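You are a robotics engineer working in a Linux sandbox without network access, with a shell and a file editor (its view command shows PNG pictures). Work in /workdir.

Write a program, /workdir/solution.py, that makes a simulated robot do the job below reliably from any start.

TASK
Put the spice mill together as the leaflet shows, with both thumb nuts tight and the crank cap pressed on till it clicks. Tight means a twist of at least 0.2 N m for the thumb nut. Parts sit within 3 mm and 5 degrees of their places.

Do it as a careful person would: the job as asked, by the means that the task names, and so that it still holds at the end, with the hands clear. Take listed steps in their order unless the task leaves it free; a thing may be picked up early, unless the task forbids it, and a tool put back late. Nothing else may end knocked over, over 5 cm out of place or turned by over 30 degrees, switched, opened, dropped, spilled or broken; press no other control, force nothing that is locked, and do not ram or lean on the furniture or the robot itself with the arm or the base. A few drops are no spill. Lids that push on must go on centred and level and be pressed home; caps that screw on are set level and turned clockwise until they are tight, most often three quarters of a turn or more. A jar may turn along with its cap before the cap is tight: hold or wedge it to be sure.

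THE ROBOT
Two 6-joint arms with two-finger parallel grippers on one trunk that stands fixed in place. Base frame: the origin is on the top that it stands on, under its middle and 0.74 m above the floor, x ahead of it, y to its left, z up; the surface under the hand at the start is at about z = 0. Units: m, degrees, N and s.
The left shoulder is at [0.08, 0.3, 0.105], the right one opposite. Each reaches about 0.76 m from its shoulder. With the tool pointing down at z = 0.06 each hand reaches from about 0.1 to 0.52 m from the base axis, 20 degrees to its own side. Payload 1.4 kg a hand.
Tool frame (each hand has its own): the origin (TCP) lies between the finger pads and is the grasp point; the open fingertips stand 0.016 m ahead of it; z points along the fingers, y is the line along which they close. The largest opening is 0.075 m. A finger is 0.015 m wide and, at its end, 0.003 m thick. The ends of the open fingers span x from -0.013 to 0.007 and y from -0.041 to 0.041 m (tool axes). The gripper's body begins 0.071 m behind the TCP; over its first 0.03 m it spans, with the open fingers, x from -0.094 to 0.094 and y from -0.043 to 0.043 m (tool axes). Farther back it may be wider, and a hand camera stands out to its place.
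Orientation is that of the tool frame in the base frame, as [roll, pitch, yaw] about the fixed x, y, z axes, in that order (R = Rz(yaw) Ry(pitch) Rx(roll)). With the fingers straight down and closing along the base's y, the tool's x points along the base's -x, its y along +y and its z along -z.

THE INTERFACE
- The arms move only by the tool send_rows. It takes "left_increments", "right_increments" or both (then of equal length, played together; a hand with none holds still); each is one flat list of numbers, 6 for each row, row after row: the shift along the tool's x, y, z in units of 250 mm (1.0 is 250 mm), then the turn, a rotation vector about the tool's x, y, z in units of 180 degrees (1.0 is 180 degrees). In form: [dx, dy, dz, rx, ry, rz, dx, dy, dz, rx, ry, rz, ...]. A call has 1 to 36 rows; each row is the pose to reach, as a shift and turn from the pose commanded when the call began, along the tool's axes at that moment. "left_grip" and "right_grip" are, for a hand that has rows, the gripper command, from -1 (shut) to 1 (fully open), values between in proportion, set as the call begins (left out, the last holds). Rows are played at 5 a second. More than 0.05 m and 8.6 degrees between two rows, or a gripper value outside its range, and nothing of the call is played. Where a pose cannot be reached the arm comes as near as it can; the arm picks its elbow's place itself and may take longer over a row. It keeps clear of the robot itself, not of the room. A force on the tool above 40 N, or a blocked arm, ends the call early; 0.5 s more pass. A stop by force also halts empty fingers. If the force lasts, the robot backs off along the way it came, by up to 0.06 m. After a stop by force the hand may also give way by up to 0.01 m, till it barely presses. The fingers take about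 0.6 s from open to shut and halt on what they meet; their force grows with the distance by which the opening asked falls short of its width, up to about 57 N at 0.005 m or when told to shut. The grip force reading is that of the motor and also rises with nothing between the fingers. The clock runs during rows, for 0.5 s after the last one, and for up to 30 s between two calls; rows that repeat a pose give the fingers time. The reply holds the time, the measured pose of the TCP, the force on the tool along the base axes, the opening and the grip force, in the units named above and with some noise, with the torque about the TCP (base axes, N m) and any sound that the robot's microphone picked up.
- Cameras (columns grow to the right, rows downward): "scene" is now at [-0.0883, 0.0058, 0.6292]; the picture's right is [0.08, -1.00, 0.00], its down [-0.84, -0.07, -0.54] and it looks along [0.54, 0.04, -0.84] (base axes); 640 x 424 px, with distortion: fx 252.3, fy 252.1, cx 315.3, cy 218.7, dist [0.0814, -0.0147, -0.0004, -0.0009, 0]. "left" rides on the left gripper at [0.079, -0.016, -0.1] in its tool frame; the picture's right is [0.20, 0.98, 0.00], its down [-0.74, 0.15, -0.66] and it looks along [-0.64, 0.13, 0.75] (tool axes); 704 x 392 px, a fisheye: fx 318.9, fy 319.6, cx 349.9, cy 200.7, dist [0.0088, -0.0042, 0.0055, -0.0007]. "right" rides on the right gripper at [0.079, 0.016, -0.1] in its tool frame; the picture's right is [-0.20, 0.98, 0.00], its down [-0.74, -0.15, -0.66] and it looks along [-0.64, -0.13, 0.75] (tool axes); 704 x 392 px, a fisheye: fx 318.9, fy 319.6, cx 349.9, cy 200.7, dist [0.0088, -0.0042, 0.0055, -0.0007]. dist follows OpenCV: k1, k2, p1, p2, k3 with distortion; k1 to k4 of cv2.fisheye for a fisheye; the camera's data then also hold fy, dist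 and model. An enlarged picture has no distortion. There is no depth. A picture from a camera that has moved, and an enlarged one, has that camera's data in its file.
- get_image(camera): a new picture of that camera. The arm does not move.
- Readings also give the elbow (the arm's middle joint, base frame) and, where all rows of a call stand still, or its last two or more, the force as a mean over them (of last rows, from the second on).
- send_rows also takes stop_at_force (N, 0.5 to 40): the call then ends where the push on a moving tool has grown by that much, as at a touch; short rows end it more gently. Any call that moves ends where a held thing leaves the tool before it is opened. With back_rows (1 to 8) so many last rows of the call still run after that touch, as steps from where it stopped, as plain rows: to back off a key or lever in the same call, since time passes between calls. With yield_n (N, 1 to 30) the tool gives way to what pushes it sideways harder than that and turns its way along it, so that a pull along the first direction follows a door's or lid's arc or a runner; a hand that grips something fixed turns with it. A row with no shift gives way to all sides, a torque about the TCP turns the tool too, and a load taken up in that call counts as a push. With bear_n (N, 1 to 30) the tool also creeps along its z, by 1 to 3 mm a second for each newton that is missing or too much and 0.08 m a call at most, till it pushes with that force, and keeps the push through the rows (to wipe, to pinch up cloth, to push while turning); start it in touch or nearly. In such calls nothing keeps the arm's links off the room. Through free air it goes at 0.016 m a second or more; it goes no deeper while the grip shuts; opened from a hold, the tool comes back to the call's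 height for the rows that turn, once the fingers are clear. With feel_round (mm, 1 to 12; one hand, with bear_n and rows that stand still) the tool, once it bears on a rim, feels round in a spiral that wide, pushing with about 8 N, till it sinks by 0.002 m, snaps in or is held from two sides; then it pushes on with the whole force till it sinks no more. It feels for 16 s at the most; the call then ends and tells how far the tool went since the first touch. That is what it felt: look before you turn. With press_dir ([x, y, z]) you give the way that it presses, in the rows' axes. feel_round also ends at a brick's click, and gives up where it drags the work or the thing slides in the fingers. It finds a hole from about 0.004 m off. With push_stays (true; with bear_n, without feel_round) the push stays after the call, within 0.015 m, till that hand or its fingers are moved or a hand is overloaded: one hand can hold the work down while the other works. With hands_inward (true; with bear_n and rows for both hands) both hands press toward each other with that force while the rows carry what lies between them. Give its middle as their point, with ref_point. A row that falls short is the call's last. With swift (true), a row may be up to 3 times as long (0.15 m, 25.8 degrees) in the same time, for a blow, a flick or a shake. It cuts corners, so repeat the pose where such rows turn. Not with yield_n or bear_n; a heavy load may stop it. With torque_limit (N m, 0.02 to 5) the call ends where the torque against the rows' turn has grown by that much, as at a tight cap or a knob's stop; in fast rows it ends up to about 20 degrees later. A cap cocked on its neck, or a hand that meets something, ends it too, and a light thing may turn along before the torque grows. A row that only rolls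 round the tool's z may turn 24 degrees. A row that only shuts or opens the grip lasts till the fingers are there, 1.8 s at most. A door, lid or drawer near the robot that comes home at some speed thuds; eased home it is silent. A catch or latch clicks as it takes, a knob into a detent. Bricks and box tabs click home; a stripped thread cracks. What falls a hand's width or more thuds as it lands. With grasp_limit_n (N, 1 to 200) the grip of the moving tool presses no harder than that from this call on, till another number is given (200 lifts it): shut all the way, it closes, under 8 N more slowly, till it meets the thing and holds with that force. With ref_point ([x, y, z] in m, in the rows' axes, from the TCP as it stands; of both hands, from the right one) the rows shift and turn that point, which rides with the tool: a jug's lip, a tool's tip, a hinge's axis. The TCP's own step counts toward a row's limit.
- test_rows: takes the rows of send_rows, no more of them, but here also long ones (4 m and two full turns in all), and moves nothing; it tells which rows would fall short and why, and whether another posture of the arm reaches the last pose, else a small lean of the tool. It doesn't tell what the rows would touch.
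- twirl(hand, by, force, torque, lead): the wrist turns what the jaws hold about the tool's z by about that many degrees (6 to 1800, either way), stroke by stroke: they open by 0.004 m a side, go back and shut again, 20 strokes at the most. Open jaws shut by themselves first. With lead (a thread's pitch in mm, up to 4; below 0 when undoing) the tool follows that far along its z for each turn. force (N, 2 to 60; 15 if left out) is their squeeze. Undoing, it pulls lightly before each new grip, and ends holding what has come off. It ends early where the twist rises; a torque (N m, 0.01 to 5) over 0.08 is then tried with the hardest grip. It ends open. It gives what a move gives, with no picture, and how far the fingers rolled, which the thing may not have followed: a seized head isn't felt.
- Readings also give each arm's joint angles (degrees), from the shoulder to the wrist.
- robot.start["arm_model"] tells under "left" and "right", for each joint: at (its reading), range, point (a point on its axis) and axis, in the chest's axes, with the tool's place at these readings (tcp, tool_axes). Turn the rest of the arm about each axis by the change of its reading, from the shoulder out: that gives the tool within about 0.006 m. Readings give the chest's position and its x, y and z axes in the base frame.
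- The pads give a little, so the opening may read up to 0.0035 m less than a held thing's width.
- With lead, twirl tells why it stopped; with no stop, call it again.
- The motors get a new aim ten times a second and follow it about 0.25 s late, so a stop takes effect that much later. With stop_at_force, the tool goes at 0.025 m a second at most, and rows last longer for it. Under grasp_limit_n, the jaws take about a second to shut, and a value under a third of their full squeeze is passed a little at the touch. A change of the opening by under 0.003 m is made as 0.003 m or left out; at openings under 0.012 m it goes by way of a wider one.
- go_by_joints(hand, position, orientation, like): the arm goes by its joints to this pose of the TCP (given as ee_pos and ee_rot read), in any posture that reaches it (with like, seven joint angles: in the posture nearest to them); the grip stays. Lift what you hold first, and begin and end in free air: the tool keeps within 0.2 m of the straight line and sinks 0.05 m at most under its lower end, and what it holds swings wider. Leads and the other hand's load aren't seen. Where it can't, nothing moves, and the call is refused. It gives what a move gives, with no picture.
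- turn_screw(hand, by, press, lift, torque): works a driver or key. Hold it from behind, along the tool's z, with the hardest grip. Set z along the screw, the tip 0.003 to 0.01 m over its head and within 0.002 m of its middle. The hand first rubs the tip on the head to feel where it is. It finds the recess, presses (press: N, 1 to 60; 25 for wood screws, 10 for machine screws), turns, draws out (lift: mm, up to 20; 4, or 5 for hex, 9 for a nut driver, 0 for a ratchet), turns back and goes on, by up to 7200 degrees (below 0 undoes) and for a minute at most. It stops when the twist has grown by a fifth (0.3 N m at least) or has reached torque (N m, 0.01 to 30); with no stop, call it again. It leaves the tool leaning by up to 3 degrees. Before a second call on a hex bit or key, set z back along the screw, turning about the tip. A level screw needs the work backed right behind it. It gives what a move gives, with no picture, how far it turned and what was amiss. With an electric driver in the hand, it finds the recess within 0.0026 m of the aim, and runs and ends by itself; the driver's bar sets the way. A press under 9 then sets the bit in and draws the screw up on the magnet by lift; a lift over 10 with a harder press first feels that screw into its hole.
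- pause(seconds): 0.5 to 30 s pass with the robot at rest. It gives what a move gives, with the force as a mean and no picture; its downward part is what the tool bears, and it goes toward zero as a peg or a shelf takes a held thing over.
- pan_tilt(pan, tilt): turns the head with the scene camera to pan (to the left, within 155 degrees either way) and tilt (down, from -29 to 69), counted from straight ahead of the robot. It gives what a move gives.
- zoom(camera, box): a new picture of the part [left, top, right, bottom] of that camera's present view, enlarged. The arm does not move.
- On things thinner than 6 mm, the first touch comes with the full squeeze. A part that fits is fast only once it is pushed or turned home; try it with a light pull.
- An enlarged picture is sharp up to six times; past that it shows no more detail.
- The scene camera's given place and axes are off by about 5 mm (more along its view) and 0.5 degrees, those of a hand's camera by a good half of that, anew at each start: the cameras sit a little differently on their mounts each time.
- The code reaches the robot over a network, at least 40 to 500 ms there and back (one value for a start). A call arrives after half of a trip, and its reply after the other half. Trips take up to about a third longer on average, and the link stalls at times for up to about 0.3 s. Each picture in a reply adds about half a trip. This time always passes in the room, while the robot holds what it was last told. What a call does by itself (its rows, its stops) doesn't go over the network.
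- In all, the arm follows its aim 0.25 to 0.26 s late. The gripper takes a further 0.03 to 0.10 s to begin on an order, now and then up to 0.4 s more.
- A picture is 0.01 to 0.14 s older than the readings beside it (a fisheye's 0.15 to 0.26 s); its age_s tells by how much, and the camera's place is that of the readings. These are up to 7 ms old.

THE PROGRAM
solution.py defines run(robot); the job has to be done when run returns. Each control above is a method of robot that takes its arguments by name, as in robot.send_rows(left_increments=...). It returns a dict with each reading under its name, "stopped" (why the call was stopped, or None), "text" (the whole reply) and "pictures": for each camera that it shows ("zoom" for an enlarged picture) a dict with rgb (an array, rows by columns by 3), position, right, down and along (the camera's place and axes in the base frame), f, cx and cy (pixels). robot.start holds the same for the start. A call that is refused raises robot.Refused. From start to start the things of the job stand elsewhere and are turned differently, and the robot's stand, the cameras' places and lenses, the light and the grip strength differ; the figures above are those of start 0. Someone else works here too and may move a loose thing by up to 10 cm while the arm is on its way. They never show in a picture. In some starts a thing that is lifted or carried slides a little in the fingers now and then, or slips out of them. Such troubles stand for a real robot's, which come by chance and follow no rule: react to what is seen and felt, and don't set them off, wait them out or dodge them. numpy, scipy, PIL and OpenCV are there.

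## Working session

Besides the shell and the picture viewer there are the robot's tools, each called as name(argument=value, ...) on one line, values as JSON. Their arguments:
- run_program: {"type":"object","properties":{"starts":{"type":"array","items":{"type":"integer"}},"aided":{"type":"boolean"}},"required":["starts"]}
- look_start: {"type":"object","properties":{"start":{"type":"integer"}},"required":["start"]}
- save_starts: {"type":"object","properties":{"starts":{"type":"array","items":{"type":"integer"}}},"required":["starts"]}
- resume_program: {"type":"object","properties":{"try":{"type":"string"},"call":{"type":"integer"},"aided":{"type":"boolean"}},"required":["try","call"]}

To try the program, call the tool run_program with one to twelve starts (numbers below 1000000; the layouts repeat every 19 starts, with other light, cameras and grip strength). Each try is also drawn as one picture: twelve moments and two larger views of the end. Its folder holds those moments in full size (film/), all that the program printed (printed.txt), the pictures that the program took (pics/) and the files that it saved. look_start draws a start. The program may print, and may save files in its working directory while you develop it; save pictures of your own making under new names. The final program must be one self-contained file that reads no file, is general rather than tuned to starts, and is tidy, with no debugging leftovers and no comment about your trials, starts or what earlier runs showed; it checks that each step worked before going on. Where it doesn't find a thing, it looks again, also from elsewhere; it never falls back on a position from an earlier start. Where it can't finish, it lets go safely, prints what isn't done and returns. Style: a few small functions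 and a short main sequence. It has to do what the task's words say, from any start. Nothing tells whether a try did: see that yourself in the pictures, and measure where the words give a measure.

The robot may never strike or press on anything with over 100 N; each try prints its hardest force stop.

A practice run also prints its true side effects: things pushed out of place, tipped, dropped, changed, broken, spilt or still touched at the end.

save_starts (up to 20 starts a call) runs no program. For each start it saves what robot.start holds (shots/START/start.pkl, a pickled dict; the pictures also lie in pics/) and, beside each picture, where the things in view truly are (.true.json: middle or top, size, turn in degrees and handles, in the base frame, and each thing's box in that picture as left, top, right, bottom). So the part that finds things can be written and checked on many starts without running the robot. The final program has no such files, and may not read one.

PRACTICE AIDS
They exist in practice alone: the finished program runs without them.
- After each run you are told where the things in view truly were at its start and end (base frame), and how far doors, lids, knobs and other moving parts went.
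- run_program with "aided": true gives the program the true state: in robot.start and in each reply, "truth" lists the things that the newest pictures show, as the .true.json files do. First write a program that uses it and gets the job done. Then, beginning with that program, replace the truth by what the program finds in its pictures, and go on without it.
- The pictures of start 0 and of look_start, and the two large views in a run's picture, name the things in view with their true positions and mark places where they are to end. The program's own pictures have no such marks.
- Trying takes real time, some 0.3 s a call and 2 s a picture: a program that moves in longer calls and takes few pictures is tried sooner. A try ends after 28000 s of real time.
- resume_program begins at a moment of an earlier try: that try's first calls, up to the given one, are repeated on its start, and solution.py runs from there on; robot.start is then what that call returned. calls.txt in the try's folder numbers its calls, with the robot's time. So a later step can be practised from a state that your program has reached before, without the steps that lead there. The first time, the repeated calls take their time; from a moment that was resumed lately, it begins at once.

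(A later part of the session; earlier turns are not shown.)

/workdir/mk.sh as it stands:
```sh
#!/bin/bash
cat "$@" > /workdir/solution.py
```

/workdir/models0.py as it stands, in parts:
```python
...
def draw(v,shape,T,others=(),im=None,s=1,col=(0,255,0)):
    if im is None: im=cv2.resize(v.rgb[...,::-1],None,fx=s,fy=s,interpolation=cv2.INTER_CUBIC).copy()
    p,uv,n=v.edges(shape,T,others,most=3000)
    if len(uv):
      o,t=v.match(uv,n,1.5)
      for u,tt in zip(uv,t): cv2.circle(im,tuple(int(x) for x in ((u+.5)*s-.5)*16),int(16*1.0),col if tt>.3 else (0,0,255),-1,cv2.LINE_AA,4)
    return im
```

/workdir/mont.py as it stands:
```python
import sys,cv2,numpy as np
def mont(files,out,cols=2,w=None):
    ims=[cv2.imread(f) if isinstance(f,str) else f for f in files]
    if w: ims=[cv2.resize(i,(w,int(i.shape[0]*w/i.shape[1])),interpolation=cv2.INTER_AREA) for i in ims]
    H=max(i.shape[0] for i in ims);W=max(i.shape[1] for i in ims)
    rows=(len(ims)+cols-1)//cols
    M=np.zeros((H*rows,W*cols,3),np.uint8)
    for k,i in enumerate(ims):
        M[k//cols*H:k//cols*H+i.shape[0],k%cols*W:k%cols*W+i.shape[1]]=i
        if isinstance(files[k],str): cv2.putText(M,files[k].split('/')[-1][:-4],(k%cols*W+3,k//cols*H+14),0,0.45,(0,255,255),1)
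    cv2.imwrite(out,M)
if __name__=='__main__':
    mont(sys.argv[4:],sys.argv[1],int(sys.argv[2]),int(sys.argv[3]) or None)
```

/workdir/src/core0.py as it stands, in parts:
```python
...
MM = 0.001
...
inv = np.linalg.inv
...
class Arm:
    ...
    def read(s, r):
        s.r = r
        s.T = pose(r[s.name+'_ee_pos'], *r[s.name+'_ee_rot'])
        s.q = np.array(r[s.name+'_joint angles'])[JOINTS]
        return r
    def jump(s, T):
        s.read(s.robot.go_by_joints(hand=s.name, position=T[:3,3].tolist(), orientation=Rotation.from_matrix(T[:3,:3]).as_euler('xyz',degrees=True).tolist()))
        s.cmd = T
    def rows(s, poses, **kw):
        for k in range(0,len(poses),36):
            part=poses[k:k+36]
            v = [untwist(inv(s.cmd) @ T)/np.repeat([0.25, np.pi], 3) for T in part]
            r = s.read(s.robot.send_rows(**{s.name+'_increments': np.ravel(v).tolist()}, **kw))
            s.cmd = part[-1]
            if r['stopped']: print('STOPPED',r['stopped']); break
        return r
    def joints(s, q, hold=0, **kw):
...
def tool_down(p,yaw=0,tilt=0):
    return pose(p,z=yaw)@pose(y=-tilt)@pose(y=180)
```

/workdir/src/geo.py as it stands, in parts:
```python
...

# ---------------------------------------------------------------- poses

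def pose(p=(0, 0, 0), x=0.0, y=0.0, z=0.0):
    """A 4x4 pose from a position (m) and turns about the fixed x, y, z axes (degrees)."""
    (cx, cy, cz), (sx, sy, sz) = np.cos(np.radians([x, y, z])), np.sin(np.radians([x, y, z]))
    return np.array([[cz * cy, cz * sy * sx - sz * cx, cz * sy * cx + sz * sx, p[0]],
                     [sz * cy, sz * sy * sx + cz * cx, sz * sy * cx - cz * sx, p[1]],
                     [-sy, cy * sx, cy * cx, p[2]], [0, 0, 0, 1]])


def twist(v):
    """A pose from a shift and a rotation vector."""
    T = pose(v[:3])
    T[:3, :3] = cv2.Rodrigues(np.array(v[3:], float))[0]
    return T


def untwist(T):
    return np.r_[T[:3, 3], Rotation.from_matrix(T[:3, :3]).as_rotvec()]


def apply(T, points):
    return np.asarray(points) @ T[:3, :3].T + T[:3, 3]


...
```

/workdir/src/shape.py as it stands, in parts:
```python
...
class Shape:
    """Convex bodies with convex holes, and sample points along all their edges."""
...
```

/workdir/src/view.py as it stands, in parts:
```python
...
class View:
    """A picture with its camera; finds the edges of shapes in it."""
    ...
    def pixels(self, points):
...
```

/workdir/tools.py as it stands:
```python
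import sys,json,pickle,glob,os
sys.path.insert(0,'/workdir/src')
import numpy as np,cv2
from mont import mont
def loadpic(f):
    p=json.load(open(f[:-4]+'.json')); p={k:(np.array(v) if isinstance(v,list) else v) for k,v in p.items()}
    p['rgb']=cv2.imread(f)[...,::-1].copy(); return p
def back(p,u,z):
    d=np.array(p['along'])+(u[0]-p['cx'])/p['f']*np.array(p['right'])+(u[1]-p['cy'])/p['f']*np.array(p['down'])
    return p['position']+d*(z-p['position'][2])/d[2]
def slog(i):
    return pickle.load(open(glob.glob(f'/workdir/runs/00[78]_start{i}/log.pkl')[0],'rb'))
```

```bash
cd /workdir && cat bundle.py; cat > fing.py <<'E'
from tools import *
from models0 import *
from scipy.optimize import least_squares
np.set_printoptions(precision=2,suppress=True,linewidth=160)
F=dict(z0=15.5,a0=-6,b0=6.5,t0=3.2,z1=-3,a1=-16,b1=8,t1=7.5,z2=-45,a2=-55,b2=11,t2=24,p=0.0)
def finger(w,z0,a0,b0,t0,z1,a1,b1,t1,z2,a2,b2,t2,p):
    def sec(z,a,b,t,s): return np.array([(a,s*(w/2+p),z),(b,s*(w/2+p),z),(b,s*(w/2+t),z),(a,s*(w/2+p+.5),z)])*MM
    return Shape([np.vstack([sec(*u,s),sec(*v,s)]) for s in (1,-1) for u,v in (((z0,a0,b0,t0),(z1,a1,b1,t1)),((z1,a1,b1,t1),(z2,a2,b2,t2)))],pitch=MM)
if __name__=='__main__':
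  ims=[]
  for f in ('009_start3','010_start4','010_start13'):
    log=pickle.load(open(f'runs/{f}/log.pkl','rb'))
    if isinstance(log,tuple): log=log[0]
    for tag,h,rd,r in log:
        if tag!='fingerzoom': continue
        w=rd[h+'_grip_width']*1000
        if w<5: continue
        v=View(r['pictures']['zoom']); T=pose(rd[h+'_ee_pos'],*rd[h+'_ee_rot']); sh=finger(w,**F)
        U,q=v.fit(sh,T,[3,3,3,.01,.01,.01],slack=3*MM)
        print(f,h,w,untwist(inv(T)@U)[:3]*1000,q)
        if len(ims)<4: ims.append(draw(v,sh,U))
  mont(ims,'tmp/a.png',2)
E
rm tmp/a.png; python3 fing.py
```

```text
from tools import *
from models0 import *
from scipy.spatial import cKDTree
from scipy.optimize import least_squares
np.set_printoptions(precision=3,suppress=True,linewidth=160)
def bundle(n,inst,iters=5,fixed=(),blurs=(4,3,2,1.5,1.5),sd=1.5):
    keys=[k for k in D[n] if k not in fixed]
    for it in range(iters):
        sh=build(n); alt=[build(n,{**D[n],k:D[n][k]+0.02}) for k in keys]
        tree=lambda s: cKDTree(np.c_[s.edges[:,:3],0.003*abs(s.edges[:,3:6])])
        trees=[tree(a) for a in alt]
        H=np.eye(len(keys))/sd**2; g=np.zeros(len(keys)); Q=[]
        for I in inst:
            v=I['v']; I['T'],q=v.fit(sh,I['T'],I['spread'],I.get('others',()),slack=1*MM if it else 2*MM); T=I['T']; Q.append(q); I['q']=q
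            p,al=sh.outline(T,v.eye,I.get('others',())); uv=v.pixels(apply(T,p))
            nr=unit(v.pixels(apply(T,p+al*1e-4))-uv)[:,::-1]*(1,-1); k=v.inside(uv); p,al,uv,nr=p[k],al[k],uv[k],nr[k]
            if len(p)<20 or q<0.3: continue
            b=blurs[min(it,len(blurs)-1)]*I.get('b',1); o,t=v.match(uv,nr,b)
            Jp=np.array([((v.pixels(apply(T@twist(d*1e-5),p))-uv)*nr).sum(1) for d in np.eye(6)]).T/1e-5
            Jd=[]
            for a,tr in zip(alt,trees):
                d,i=tr.query(np.c_[p,0.003*abs(al)]); dp=a.edges[i,:3]-p; dp-=al*(dp*al).sum(1,keepdims=True); dp[norm(dp,axis=1)>6e-5]=0
                Jd.append(((v.pixels(apply(T,p+dp))-uv)*nr).sum(1)/0.02)
            Jd=np.array(Jd).T; w=t/(1+(o/b)**2)/I.get('b',1)**2
            A=Jp.T@(Jp*w[:,None])+np.diag(1/(np.array(I['spread'])*np.repeat([MM,np.pi/180],3)+1e-7)**2); Bm=Jp.T@(Jd*w[:,None])
            H+=Jd.T@(Jd*w[:,None])-Bm.T@np.linalg.solve(A,Bm); g+=Jd.T@(w*o)-Bm.T@np.linalg.solve(A,Jp.T@(w*o))
        st=np.clip(np.linalg.solve(H,g)*1.3,-1.5,1.5)
        for k,s in zip(keys,st): D[n][k]=round(float(D[n][k]+s),3)
    print(n,len(inst),'q',np.round(np.mean(Q),3),{k:round(x,2) for k,x in D[n].items()},'last',abs(st).max().round(2))
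    json.dump(D,open('dims.json','w'))
def scene_instances():
    inst={n:[] for n in D}
    SH={n:build(n) for n in D}
    for i in range(19):
        if i==7: continue
        log=slog(i); tr=[t for t in log[0]['truth'] if t['name'] not in ('wooden key','spindle block')]
        obs=[]
        for t,r in zip(tr,log[1:]):
            if t['name'] not in NAME: continue
            v=View(r['pictures']['zoom']); n=NAME[t['name']]; T0=truepose(t)
            T,s=v.search(SH[n],[T0],0.02,level=True); T,q=v.fit(SH[n],T,[5,5,0,0,0,2])
            if q>0.4: obs.append((n,r['pictures']['zoom'],T0,T,v.eye,SH[n].corners.mean(0)))
        eye=obs[0][4]
        def C(x): return pose(eye)@twist(x)@pose(-eye)
        def res(x): return np.r_[np.ravel([unit(apply(inv(C(x))@T0,m)-eye)-unit(apply(T,m)-eye) for _,_,T0,T,_,m in obs])*0.7/0.0005,x[:3]/0.005,x[3:]/0.009]
        s=least_squares(res,np.zeros(6),loss='soft_l1'); corr=C(s.x)
        print(i,len(obs),s.x[:3]*1000,np.degrees(s.x[3:]),'rms mm',np.sqrt((s.fun[:-6]**2).mean()*1.5)*.5)
        for n,pic,T0,T,_,_ in obs: inst[n].append(dict(pic=pic,corr=corr,T=T0,spread=[3,3,0,0,0,2],start=i))
        v=View(log[len(tr)+1]['pictures']['zoom'],corr); c=back(dict(v.data),v.size/2,0.04)
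        T,s=v.search(SH['mill'],[pose((c[0],c[1],0),z=a) for a in range(-21,22,3)],0.07,level=True); T,q=v.fit(SH['mill'],T,[10,10,0,0,0,5])
        print('   mill',T[:2,3],round(heading(T),1),round(s,2),round(q,2))
        inst['mill'].append(dict(pic=v.data,corr=corr,T=T,spread=[3,3,0,0,0,2],start=i))
    pickle.dump(inst,open('tmp/inst.pkl','wb'))
if __name__=='__main__':
    if 'scan' in sys.argv: scene_instances()
    inst=pickle.load(open('tmp/inst.pkl','rb'))
    for n in [a for a in sys.argv[1:] if a in D]:
        for I in inst[n]: I['v']=View(I['pic'],I['corr'])
        bundle(n,inst[n],iters=6)
        for I in inst[n]: del I['v']
009_start3 left 75.1 [ 1.36 -1.42  0.32] 0.27976620028964644
009_start3 left 38.0 [ 1.69 -1.29 -0.15] 0.26073886275247815
009_start3 right 75.1 [-0.79  0.68  2.57] 0.3026761251170509
009_start3 right 38.0 [-1.42  0.46  2.87] 0.25454009306624764
010_start4 left 38.0 [-2.62  1.62  0.12] 0.424463448878812
010_start4 left 74.89999999999999 [-2.07  1.54  0.02] 0.31656147723384664
010_start4 right 38.0 [-1.7  -0.17 -2.93] 0.28074627067422125
010_start4 right 74.89999999999999 [-0.52 -0.38 -0.6 ] 0.2734939744288838
010_start13 left 38.0 [-4.36  2.36  2.29] 0.4423375266761986
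010_start13 left 75.0 [-3.51  2.28  0.95] 0.34410095869523954
010_start13 right 38.0 [-0.5   1.64 -0.48] 0.268699812361317
010_start13 right 75.0 [ 0.47  1.81 -1.07] 0.3419722694699879
```

View /workdir/tmp/a.png

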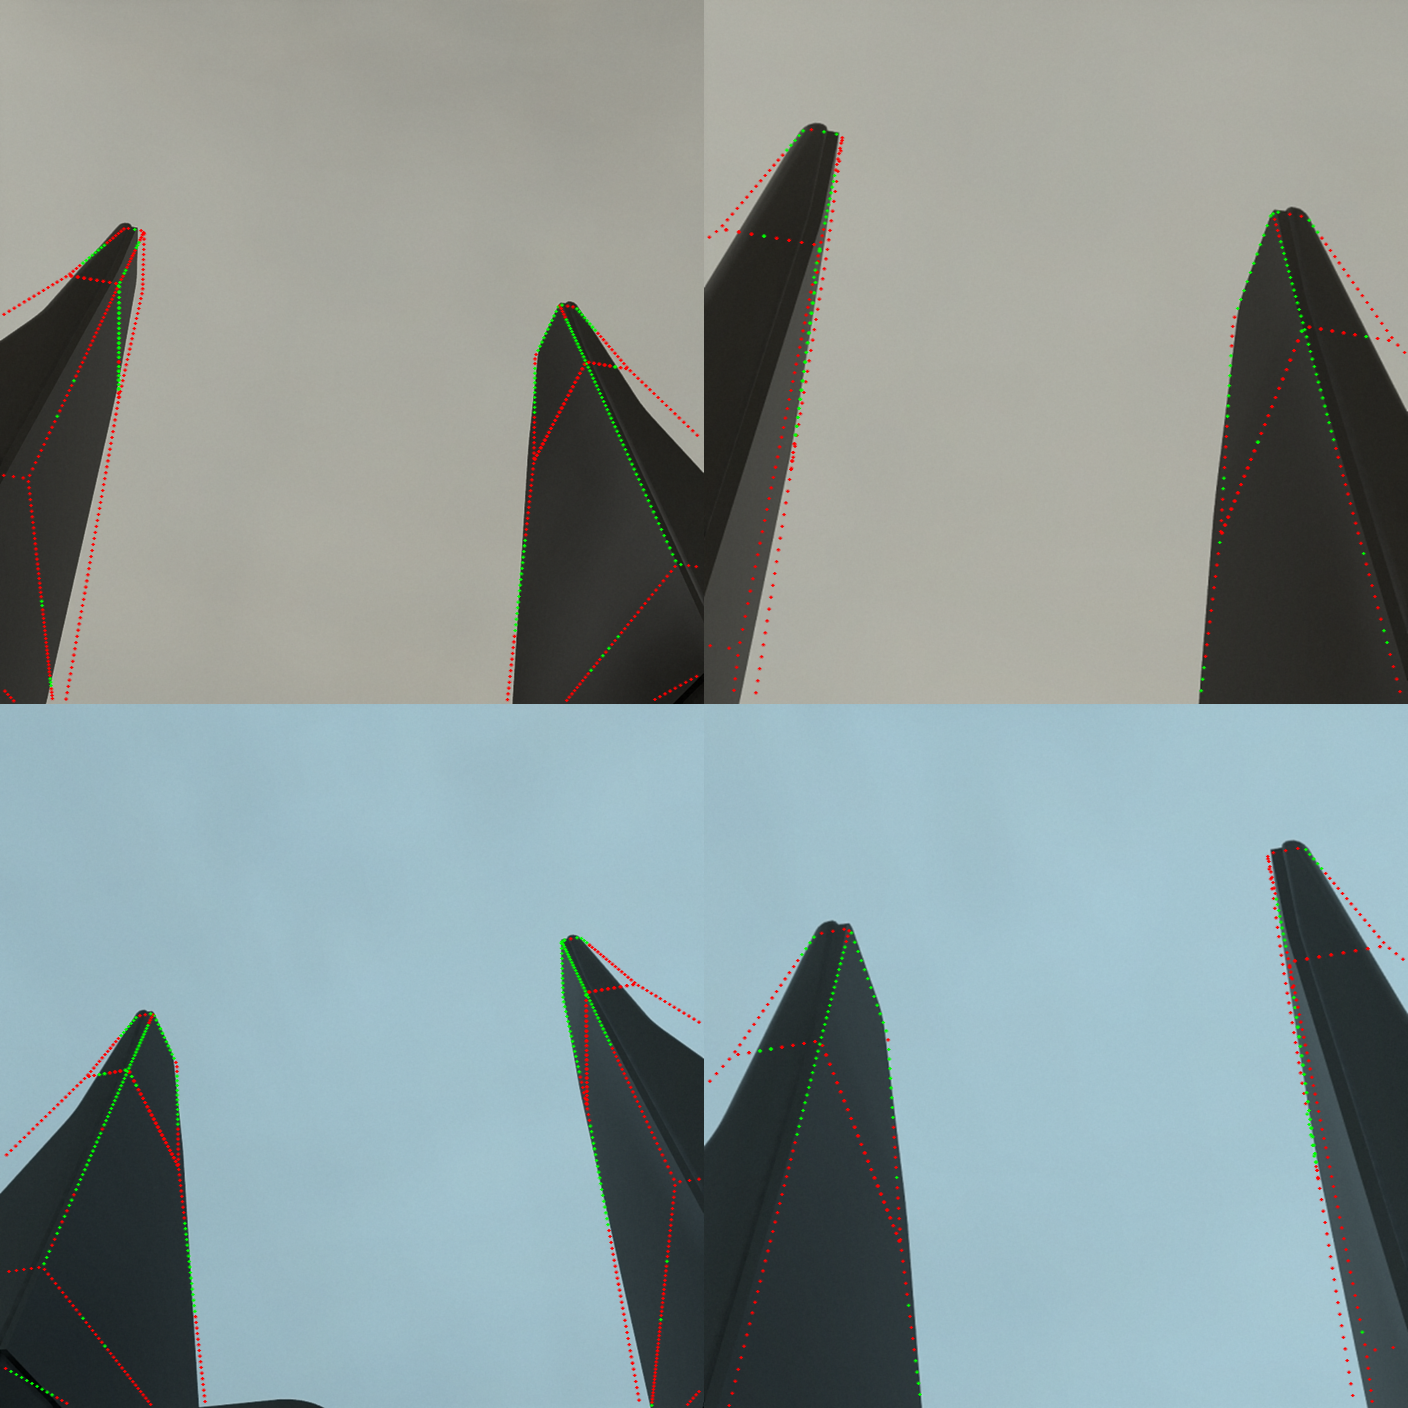

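```bash
cd /workdir && cat > fing.py <<'E'
from tools import *
from models0 import *
from scipy.optimize import least_squares
np.set_printoptions(precision=2,suppress=True,linewidth=160)
# sections: z, back x, front x, outer y, inner y front, inner y back
S0=np.array([[15.5,-6,6.5,3.2,0,0],[-12,-20,8,7,0,0],[-50,-62,11,22,2,2]],float)
def bodies(w,S):
    def sec(z,a,b,t,p,pb,s): return np.array([(a,s*(w/2+pb),z),(b,s*(w/2+p),z),(b,s*(w/2+t),z),(a,s*(w/2+pb+.5),z)])*MM
    return [np.vstack([sec(*u,s),sec(*v,s)]) for s in (1,-1) for u,v in zip(S,S[1:])]
inst=[]
for f in ('009_start3','010_start3','010_start4','010_start13'):
    log=pickle.load(open(f'runs/{f}/log.pkl','rb'))
    if isinstance(log,tuple): log=log[0]
    for tag,h,rd,r in log:
        if tag!='fingerzoom': continue
        w=rd[h+'_grip_width']*1000
        if w<5: continue
        v=View(r['pictures']['zoom']); T=pose(rd[h+'_ee_pos'],*rd[h+'_ee_rot'])
        g=cv2.resize(cv2.GaussianBlur(v.rgb[...,1],(0,0),1),None,fx=4,fy=4,interpolation=cv2.INTER_CUBIC)
        c=np.vstack([c[:,0] for c in cv2.findContours((g<(np.median(g)+45)/2).astype(np.uint8),0,1)[0] if len(c)>500])
        c=(c+.5)/4-.5; c=c[(c>4).all(1)&(c[:,0]<700)&(c[:,1]<(560 if w>50 else 700))][::25]
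        inst.append((f[4:]+h,w,v,T,c))
keys=sorted({i[0] for i in inst})
def sd(poly,c):
    e=np.roll(poly,-1,0)-poly; d=c[:,None]-poly[None]; t=np.clip((d*e).sum(2)/(e*e).sum(1),0,1); dist=norm(d-t[...,None]*e,axis=2).min(1)
    ins=((e[:,0]*d[...,1]-e[:,1]*d[...,0])>0).all(1); return np.where(ins,-dist,dist)
def res(x,show=False):
    S=x[:S0.size].reshape(S0.shape); off=x[S0.size:].reshape(-1,6); R=[]
    for k,w,v,T,c in inst:
        o=off[keys.index(k)]; U=T@twist(np.r_[o[:3]*MM,np.radians(o[3:])])
        P=[v.pixels(apply(U,b)) for b in bodies(w,S)]
        R.append(np.min([sd(p[ConvexHull(p).vertices],c) for p in P],0)*760/v.f)
    if show: print([r.std().round(2) for r in R])
    return np.r_[np.concatenate(R),((S-S0)/[[.3,1,1,1,.3,.3],[4]*6,[.1,8,8,8,8,8]]).ravel(),(off/[1.7,1.7,1.7,.3,.3,.3]).ravel()*3]
s=least_squares(res,np.r_[S0.ravel(),np.zeros(6*len(keys))],loss='soft_l1',max_nfev=25); res(s.x,True)
S=s.x[:S0.size].reshape(S0.shape);print(S); print(keys); print(s.x[S0.size:].reshape(-1,6))
ims=[]
for k,w,v,T,c in inst[:4]:
    o=s.x[S0.size:].reshape(-1,6)[keys.index(k)]; U=T@twist(np.r_[o[:3]*MM,np.radians(o[3:])]); ims.append(draw(v,Shape(bodies(w,S),pitch=MM),U))
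mont(ims,'tmp/a.png',2,500)
E
rm tmp/a.png; time python3 fing.py
```

```text
[np.float64(3.42), np.float64(2.09), np.float64(2.53), np.float64(2.09), np.float64(2.02), np.float64(3.19), np.float64(1.95), np.float64(2.91), np.float64(5.92), np.float64(117.21), np.float64(2.09), np.float64(3.11), np.float64(1.86), np.float64(2.72), np.float64(2.0), np.float64(2.83)]
[[ 19.03  -6.3   11.88  -0.54  -0.65   1.12]
 [ -9.45 -25.5    6.31   7.13  -0.16   0.34]
 [-50.12 -61.98   9.71  19.88   2.     4.42]]
['start13left', 'start13right', 'start3left', 'start3right', 'start4left', 'start4right']
[[-4.24  2.2   1.29 -0.16 -0.14 -0.45]
 [ 0.5   2.17 -1.18  0.2  -0.38  0.83]
 [ 2.82 -1.66 -0.93 -0.02 -0.51  0.04]
 [-0.7   0.81  3.19  0.19 -0.29  0.78]
 [-0.28  0.32  6.28  1.27  6.48 -3.88]
 [-0.92  0.39 -3.29  0.67 -0.14  1.18]]
real	0m16.777s
user	0m18.739s
sys	0m0.398s
```

View /workdir/tmp/a.png

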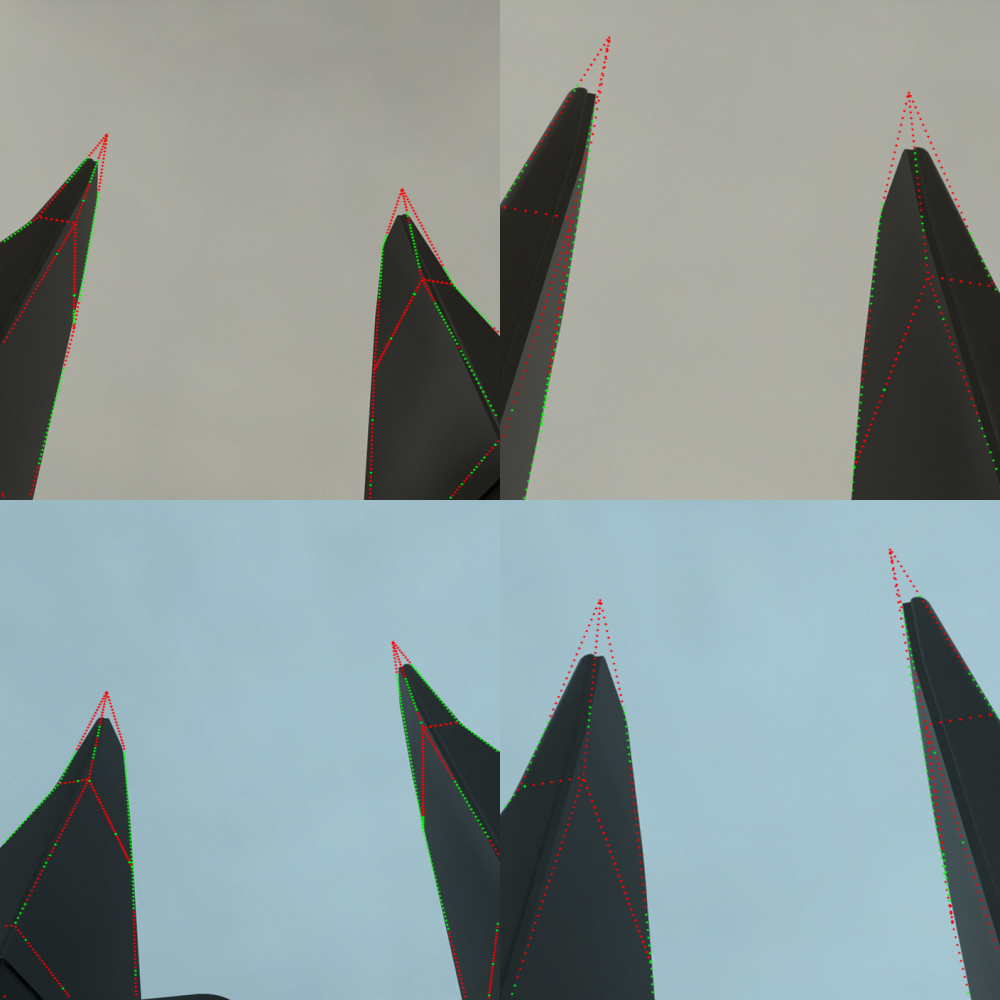

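```bash
cd /workdir && python3 - <<'E'
s=open('fing.py').read()
s=s.replace("S0=np.array([[15.5,-6,6.5,3.2,0,0],[-12,-20,8,7,0,0],[-50,-62,11,22,2,2]],float)","S0=np.array([[15.5,-6,6.5,3.2,0,0],[-9.5,-24,8,7,0,0],[-30,-42,9.5,14,1,1],[-50,-70,11,22,2,2]],float)")
s=s.replace("[[.3,1,1,1,.3,.3],[4]*6,[.1,8,8,8,8,8]]","[[.003,1,.003,.2,.05,.1],[4,4,.3,4,.1,1],[.1,4,.3,4,.3,4],[.1,8,.3,8,.3,8]]")
s=s.replace("        inst.append(","        if (f,h,w>50)!=('010_start4','left',True): inst.append(")
open('fing.py','w').write(s)
E
rm tmp/a.png; time python3 fing.py
```

```text
[np.float64(3.04), np.float64(0.78), np.float64(0.69), np.float64(1.0), np.float64(0.92), np.float64(1.05), np.float64(0.78), np.float64(1.1), np.float64(0.54), np.float64(0.89), np.float64(1.16), np.float64(0.47), np.float64(0.51), np.float64(0.74), np.float64(0.9)]
[[ 15.5   -5.58   6.5    2.81   0.03  -0.03]
 [-11.14 -28.91   6.67   7.42  -0.06   0.68]
 [-30.   -44.88   7.6   14.22   1.     2.52]
 [-50.   -70.    11.    22.     2.     2.  ]]
['start13left', 'start13right', 'start3left', 'start3right', 'start4left', 'start4right']
[[-3.95  2.34  0.74 -0.   -0.08 -0.19]
 [ 0.89  2.04 -1.92  0.05  0.02  0.59]
 [ 3.12 -1.52 -1.2   0.1  -0.03  0.11]
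 [-0.3   0.63  2.53 -0.02  0.12  0.45]
 [-1.98  1.52  0.05 -0.24  0.02 -0.2 ]
 [-0.51  0.26 -4.    0.59  0.21  0.93]]
real	0m20.561s
user	0m22.537s
sys	0m0.383s
```

View /workdir/tmp/a.png

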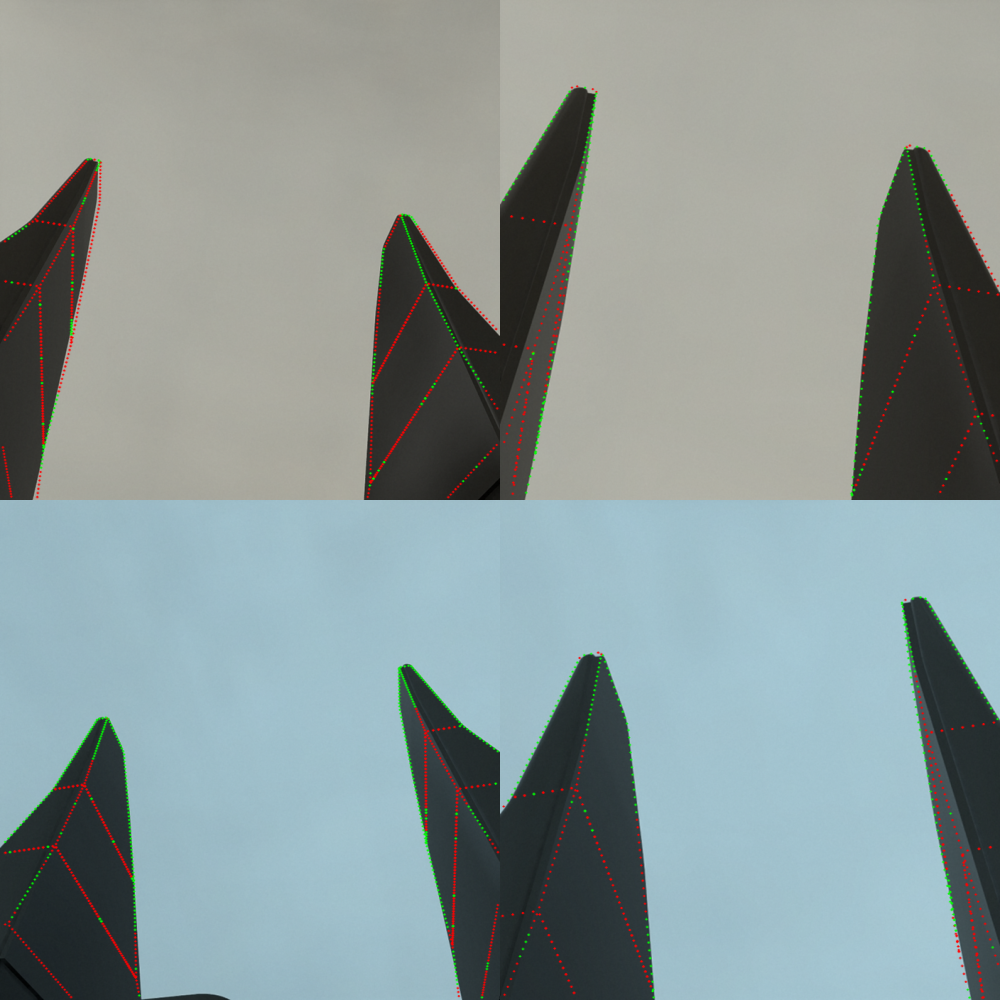

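```bash
cd /workdir && cat > tmp/v.py <<'E'
import sys; sys.path.insert(0,'/workdir')
from tools import *
log=pickle.load(open('runs/009_start3/log.pkl','rb'))
ims={}
for tag,h,rd,r in log:
    if 'zoom' in r['pictures'] and tag not in('other','fingerzoom'): ims.setdefault(tag,[]).append(r['pictures']['zoom']['rgb'][...,::-1].copy())
print({k:len(v) for k,v in ims.items()})
mont([ims[k][i] for k in ims for i in (0,1) if k in sys.argv[1:] or k.split()[-1] in sys.argv[1:]],'tmp/a.png',4,480)
E
rm tmp/a.png; python3 tmp/v.py burr spindle hopper crank nut cap
```

```text
{'mill drawer': 3, 'ring burr': 3, 'burr spindle': 3, 'brass hopper': 3, 'mill crank': 3, 'thumb nut': 6, 'crank cap': 3}
```

View /workdir/tmp/a.png

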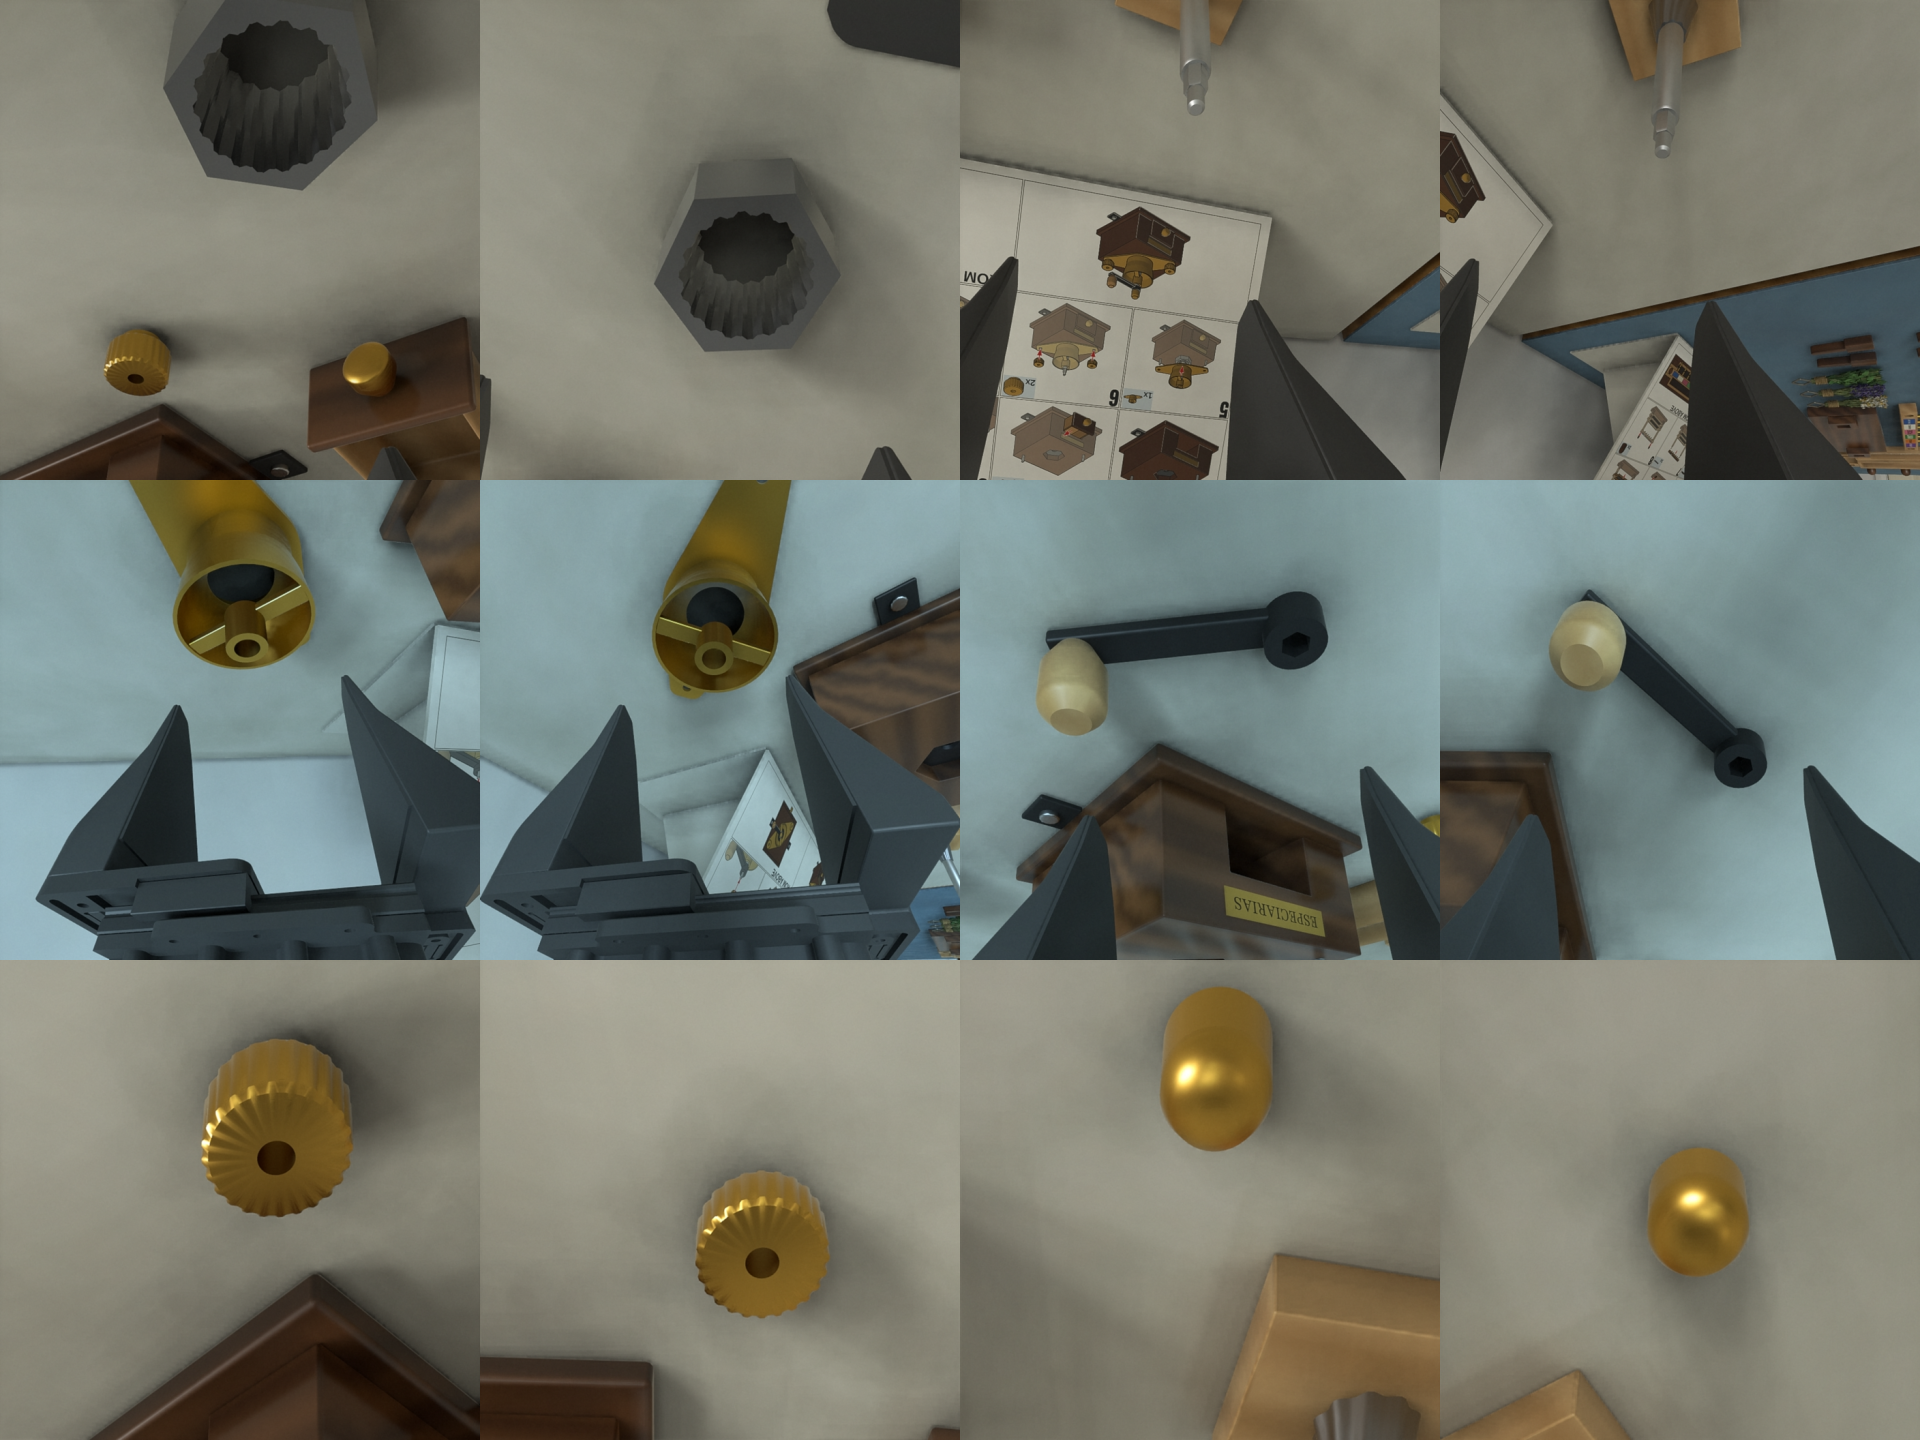

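```bash
cd /workdir && mkdir -p old && cp -r src old/src0 && cat > src/a_head.py <<'E'
import cv2
import numpy as np
from scipy.spatial import ConvexHull
from scipy.spatial.transform import Rotation

MM = 0.001
inv, norm = np.linalg.inv, np.linalg.norm


class Trouble(Exception):
    """A step that did not work out."""


E
python3 - <<'E'
s=open('/workdir/src/geo.py').read()
open('/workdir/src/b_geo.py','w').write(s[s.index('# ------'):].rstrip()+'\n\n\n')
E
cat > src/c_kin.py <<'E'
# ---------------------------------------------------------------- arm kinematics (side: 1 left, -1 right)

WRIST_TO_TOOL = pose((-0.044, 0, -0.1663), y=180)
LOW, HIGH = np.array([-148, -88, 2, -88, 2, -118]), np.array([173, 118, 175, 88, 178, 118])


def forward(side, q):
    return (pose((0.06, 0.3 * side, 0.105), z=-side * q[0]) @ pose((0.02, 0, 0), y=q[1]) @ pose((0, 0, 0.264), y=q[2] - 90)
            @ pose((0.245, 0, 0.06), y=q[3] - 90) @ pose((0, 0, -0.074), x=side * (q[4] - 90)) @ pose(z=side * q[5])
            @ WRIST_TO_TOOL)


def inverse(side, T):
    wrist = T @ inv(WRIST_TO_TOOL)
    x, y, z = wrist[:3, 3] - (0.06, 0.3 * side, 0.105)
    swing = np.arctan2(y, x)
    R = pose(z=-np.degrees(swing)) @ wrist
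    pitch, tip, roll = np.arctan2(R[0, 2], R[2, 2]), np.arcsin(-R[1, 2]), np.arctan2(R[1, 0], R[1, 1])
    r, z = np.hypot(x, y) - 0.02 + 0.074 * np.sin(pitch), z + 0.074 * np.cos(pitch)
    d, upper, fore = np.hypot(r, z), 0.264, np.hypot(0.245, 0.06)
    shoulder = np.arctan2(r, z) - np.arccos(np.clip((upper ** 2 + d ** 2 - fore ** 2) / (2 * upper * d), -1, 1))
    elbow = np.arccos(np.clip((d ** 2 - upper ** 2 - fore ** 2) / (2 * upper * fore), -1, 1)) + np.arctan2(0.06, 0.245)
    q = np.degrees([-side * swing, shoulder, elbow, np.pi + pitch - shoulder - elbow, np.pi / 2 + side * tip, side * roll])
    return q if d < upper + fore else q + 1000


def apart(A, B, point):
    """From pose A to pose B: the shift of a point that rides on them (mm) and the turn (degrees), in base axes."""
    return np.r_[(apply(B, point) - apply(A, point)) / MM, np.degrees(untwist(B @ inv(A))[3:])]


def jacobian(side, q, point):
    return np.array([apart(forward(side, q), forward(side, q + 0.01 * d), point) for d in np.eye(6)]).T / 0.01


def hand_down(p, yaw=0.0, tilt=0.0):
    """A tool pose with the fingers pointing down, tilted towards the heading yaw."""
    return pose(p, z=yaw) @ pose(y=180 - tilt)


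E
python3 - <<'E'
import sys
for f in ('a_head','b_geo','c_kin'): exec(open(f'/workdir/src/{f}.py').read())
rng=np.random.default_rng(0)
print(max(abs(inverse(s,forward(s,q))-q).max() for s in (1,-1) for q in rng.uniform([-60,-20,40,0,60,-110],[60,60,120,85,120,110],(200,6))))
for r in (0.25,0.3,0.35,0.4,0.45,0.5,0.55):
    print(r,[next((t for t in range(0,70) if (inverse(1,hand_down((0.06+r,0.3,z),0,t))<HIGH-3).all()),None) for z in (0.02,0.06,0.1,0.14,0.17,0.2,0.235,0.26)])
E
```

```text
1.7763568394002505e-13
0.25 [0, 0, 0, 0, 2, 9, 18, 23]
0.3 [0, 0, 0, 0, 3, 10, 18, 23]
0.35 [0, 0, 0, 1, 7, 13, 19, 24]
0.4 [0, 0, 0, 7, 12, 17, 23, 27]
0.45 [0, 3, 7, 13, 18, 22, 28, 32]
0.5 [8, 12, 16, 21, 25, 30, 36, 40]
0.55 [20, 23, 27, 32, 35, 39, 45, 48]
```

```bash
cd /workdir && cat > exp/fric2.py <<'E'
def run(robot):
    L,R=arms=[Arm(robot,n) for n in ('left','right')]
    out={}; rng=np.random.default_rng(1)
    W=np.array([.4,1.4,1.1,1.3,1.0,1.05])
    a=L
    a.cmd=a.T
    a.joints([a.q[0],0,88,75,90,0]); a.jump(forward(a.side,[5,-5,88,75,90,0]))
    c=np.array([0.3255,-0.02,0])
    az=np.degrees(np.arctan2(c[1]-0.3*a.side,c[0]-0.06))
    q=inverse(a.side,tool_down([c[0],c[1],0.16],az,20)); a.joints(q)
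    for size in (0.3,0.6,1.0,2.0):
      for n in (1,4):
        for k in range(16):
            m=inverse(1,a.T); s=np.where(abs(q-m)>1.2,np.sign(q-m),rng.choice([-1,1],6))
            aim=m+s*(W+size); start=m+s*W*0.7
            a.rows([forward(1,start+(aim-start)*(i+1)/n) for i in range(n)])
            out.setdefault((size,n),[]).append((s,(aim-inverse(1,a.T))*s,(inverse(1,a.T)-m)*s))
    np.set_printoptions(precision=2,suppress=True,linewidth=160)
    pickle.dump(out,open('log.pkl','wb'))
E
./mk.sh src/core0.py exp/fric2.py
```

```text
(no output)
```

run_program(starts=[3,4], aided=true)

```text
start 3: the program crashed; ended at 60 s after 45 calls; force stops 0; side effects: none; picture: runs/014_start3/film.png
truly, at the start (base frame, m): mill drawer middle [0.306, 0.155, 0.02], turned -95.0 degrees; ring burr middle [0.147, 0.193, 0.013], turned -107.0 degrees; burr spindle middle [0.334, 0.295, 0.063], turned -103.0 degrees; brass hopper middle [0.427, -0.169, 0.032], turned 39.0 degrees; mill crank middle [0.198, -0.121, 0.016], turned -44.0 degrees; thumb nut middle [0.211, 0.078, 0.009], turned 63.0 degrees; thumb nut middle [0.42, -0.364, 0.009], turned -179.0 degrees; crank cap middle [0.255, 0.261, 0.009], turned 131.0 degrees; spindle block middle [0.334, 0.295, 0.008], turned -103.0 degrees; leaflet middle [0.578, 0.182, 0.133], turned -97.0 degrees
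truly, at the end (base frame, m): mill drawer middle [0.306, 0.155, 0.02], turned -95.0 degrees; ring burr middle [0.147, 0.193, 0.013], turned -107.0 degrees; burr spindle middle [0.334, 0.295, 0.063], turned -103.0 degrees; brass hopper middle [0.427, -0.169, 0.032], turned 39.0 degrees; mill crank middle [0.198, -0.121, 0.016], turned -44.0 degrees; thumb nut middle [0.211, 0.078, 0.009], turned 63.0 degrees; thumb nut middle [0.42, -0.364, 0.009], turned -179.0 degrees; crank cap middle [0.255, 0.261, 0.009], turned 131.0 degrees; leaflet middle [0.578, 0.182, 0.133], turned -97.0 degrees; spindle block middle [0.334, 0.295, 0.008], turned -103.0 degrees
Traceback (most recent call last):
  File "solution.py", line 103, in run
    a.rows([forward(1,start+(aim-start)*(i+1)/n) for i in range(n)])
    ~~~~~~^^^^^^^^^^^^^^^^^^^^^^^^^^^^^^^^^^^^^^^^^^^^^^^^^^^^^^^^^^
  File "solution.py", line 56, in rows
    r = s.read(s.robot.send_rows(**{s.name+'_increments': np.ravel(v).tolist()}, **kw))
               ~~~~~~~~~~~~~~~~~^^^^^^^^^^^^^^^^^^^^^^^^^^^^^^^^^^^^^^^^^^^^^^^^^^^^^^
Refused: row 1 steps farther than a row can; nothing moved

start 4: the program crashed; ended at 43 s after 38 calls; force stops 0; side effects: none; picture: runs/014_start4/film.png
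truly, at the start (base frame, m): mill drawer middle [0.196, 0.217, 0.02], turned -65.0 degrees; ring burr middle [0.447, 0.143, 0.013], turned 158.0 degrees; burr spindle middle [0.33, 0.256, 0.063], turned -126.0 degrees; brass hopper middle [0.431, -0.231, 0.032], turned -36.0 degrees; mill crank middle [0.103, -0.04, 0.016], turned -81.0 degrees; thumb nut middle [0.461, 0.038, 0.009], turned 178.0 degrees; thumb nut middle [0.229, -0.282, 0.009], turned -41.0 degrees; crank cap middle [0.471, 0.28, 0.009], turned 76.0 degrees; spindle block middle [0.33, 0.256, 0.008], turned -126.0 degrees; leaflet middle [0.629, 0.18, 0.133], turned -90.0 degrees
truly, at the end (base frame, m): mill drawer middle [0.196, 0.217, 0.02], turned -65.0 degrees; ring burr middle [0.447, 0.143, 0.013], turned 158.0 degrees; burr spindle middle [0.33, 0.256, 0.063], turned -126.0 degrees; brass hopper middle [0.431, -0.231, 0.032], turned -36.0 degrees; mill crank middle [0.103, -0.04, 0.016], turned -81.0 degrees; thumb nut middle [0.461, 0.038, 0.009], turned 178.0 degrees; thumb nut middle [0.229, -0.282, 0.009], turned -41.0 degrees; crank cap middle [0.471, 0.28, 0.009], turned 76.0 degrees; spindle block middle [0.33, 0.256, 0.008], turned -126.0 degrees; leaflet middle [0.629, 0.18, 0.133], turned -90.0 degrees
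Traceback (most recent call last):
  File "solution.py", line 103, in run
    a.rows([forward(1,start+(aim-start)*(i+1)/n) for i in range(n)])
    ~~~~~~^^^^^^^^^^^^^^^^^^^^^^^^^^^^^^^^^^^^^^^^^^^^^^^^^^^^^^^^^^
  File "solution.py", line 56, in rows
    r = s.read(s.robot.send_rows(**{s.name+'_increments': np.ravel(v).tolist()}, **kw))
               ~~~~~~~~~~~~~~~~~^^^^^^^^^^^^^^^^^^^^^^^^^^^^^^^^^^^^^^^^^^^^^^^^^^^^^^
Refused: row 1 steps farther than a row can; nothing moved
```

```bash
cd /workdir && sed -i 's/for n in (1,4)/for n in (2,6)/; s/for i in range(n)\])/for i in range(n)],swift=True)/' exp/fric2.py && ./mk.sh src/core0.py exp/fric2.py
```

```text
(no output)
```

run_program(starts=[3], aided=true)

```text
start 3: the program ran to its end; ended at 220 s after 131 calls; force stops 0; side effects: none; picture: runs/015_start3/film.png
truly, at the start (base frame, m): mill drawer middle [0.306, 0.155, 0.02], turned -95.0 degrees; ring burr middle [0.147, 0.193, 0.013], turned -107.0 degrees; burr spindle middle [0.334, 0.295, 0.063], turned -103.0 degrees; brass hopper middle [0.427, -0.169, 0.032], turned 39.0 degrees; mill crank middle [0.198, -0.121, 0.016], turned -44.0 degrees; thumb nut middle [0.211, 0.078, 0.009], turned 63.0 degrees; thumb nut middle [0.42, -0.364, 0.009], turned -179.0 degrees; crank cap middle [0.255, 0.261, 0.009], turned 131.0 degrees; spindle block middle [0.334, 0.295, 0.008], turned -103.0 degrees; leaflet middle [0.578, 0.182, 0.133], turned -97.0 degrees
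truly, at the end (base frame, m): mill drawer middle [0.306, 0.155, 0.02], turned -95.0 degrees; ring burr middle [0.147, 0.193, 0.013], turned -107.0 degrees; burr spindle middle [0.334, 0.295, 0.063], turned -103.0 degrees; brass hopper middle [0.427, -0.169, 0.032], turned 39.0 degrees; mill crank middle [0.198, -0.121, 0.016], turned -44.0 degrees; thumb nut middle [0.211, 0.078, 0.009], turned 63.0 degrees; thumb nut middle [0.42, -0.364, 0.009], turned -179.0 degrees; crank cap middle [0.255, 0.261, 0.009], turned 131.0 degrees; leaflet middle [0.578, 0.182, 0.133], turned -97.0 degrees; spindle block middle [0.334, 0.295, 0.008], turned -103.0 degrees
```

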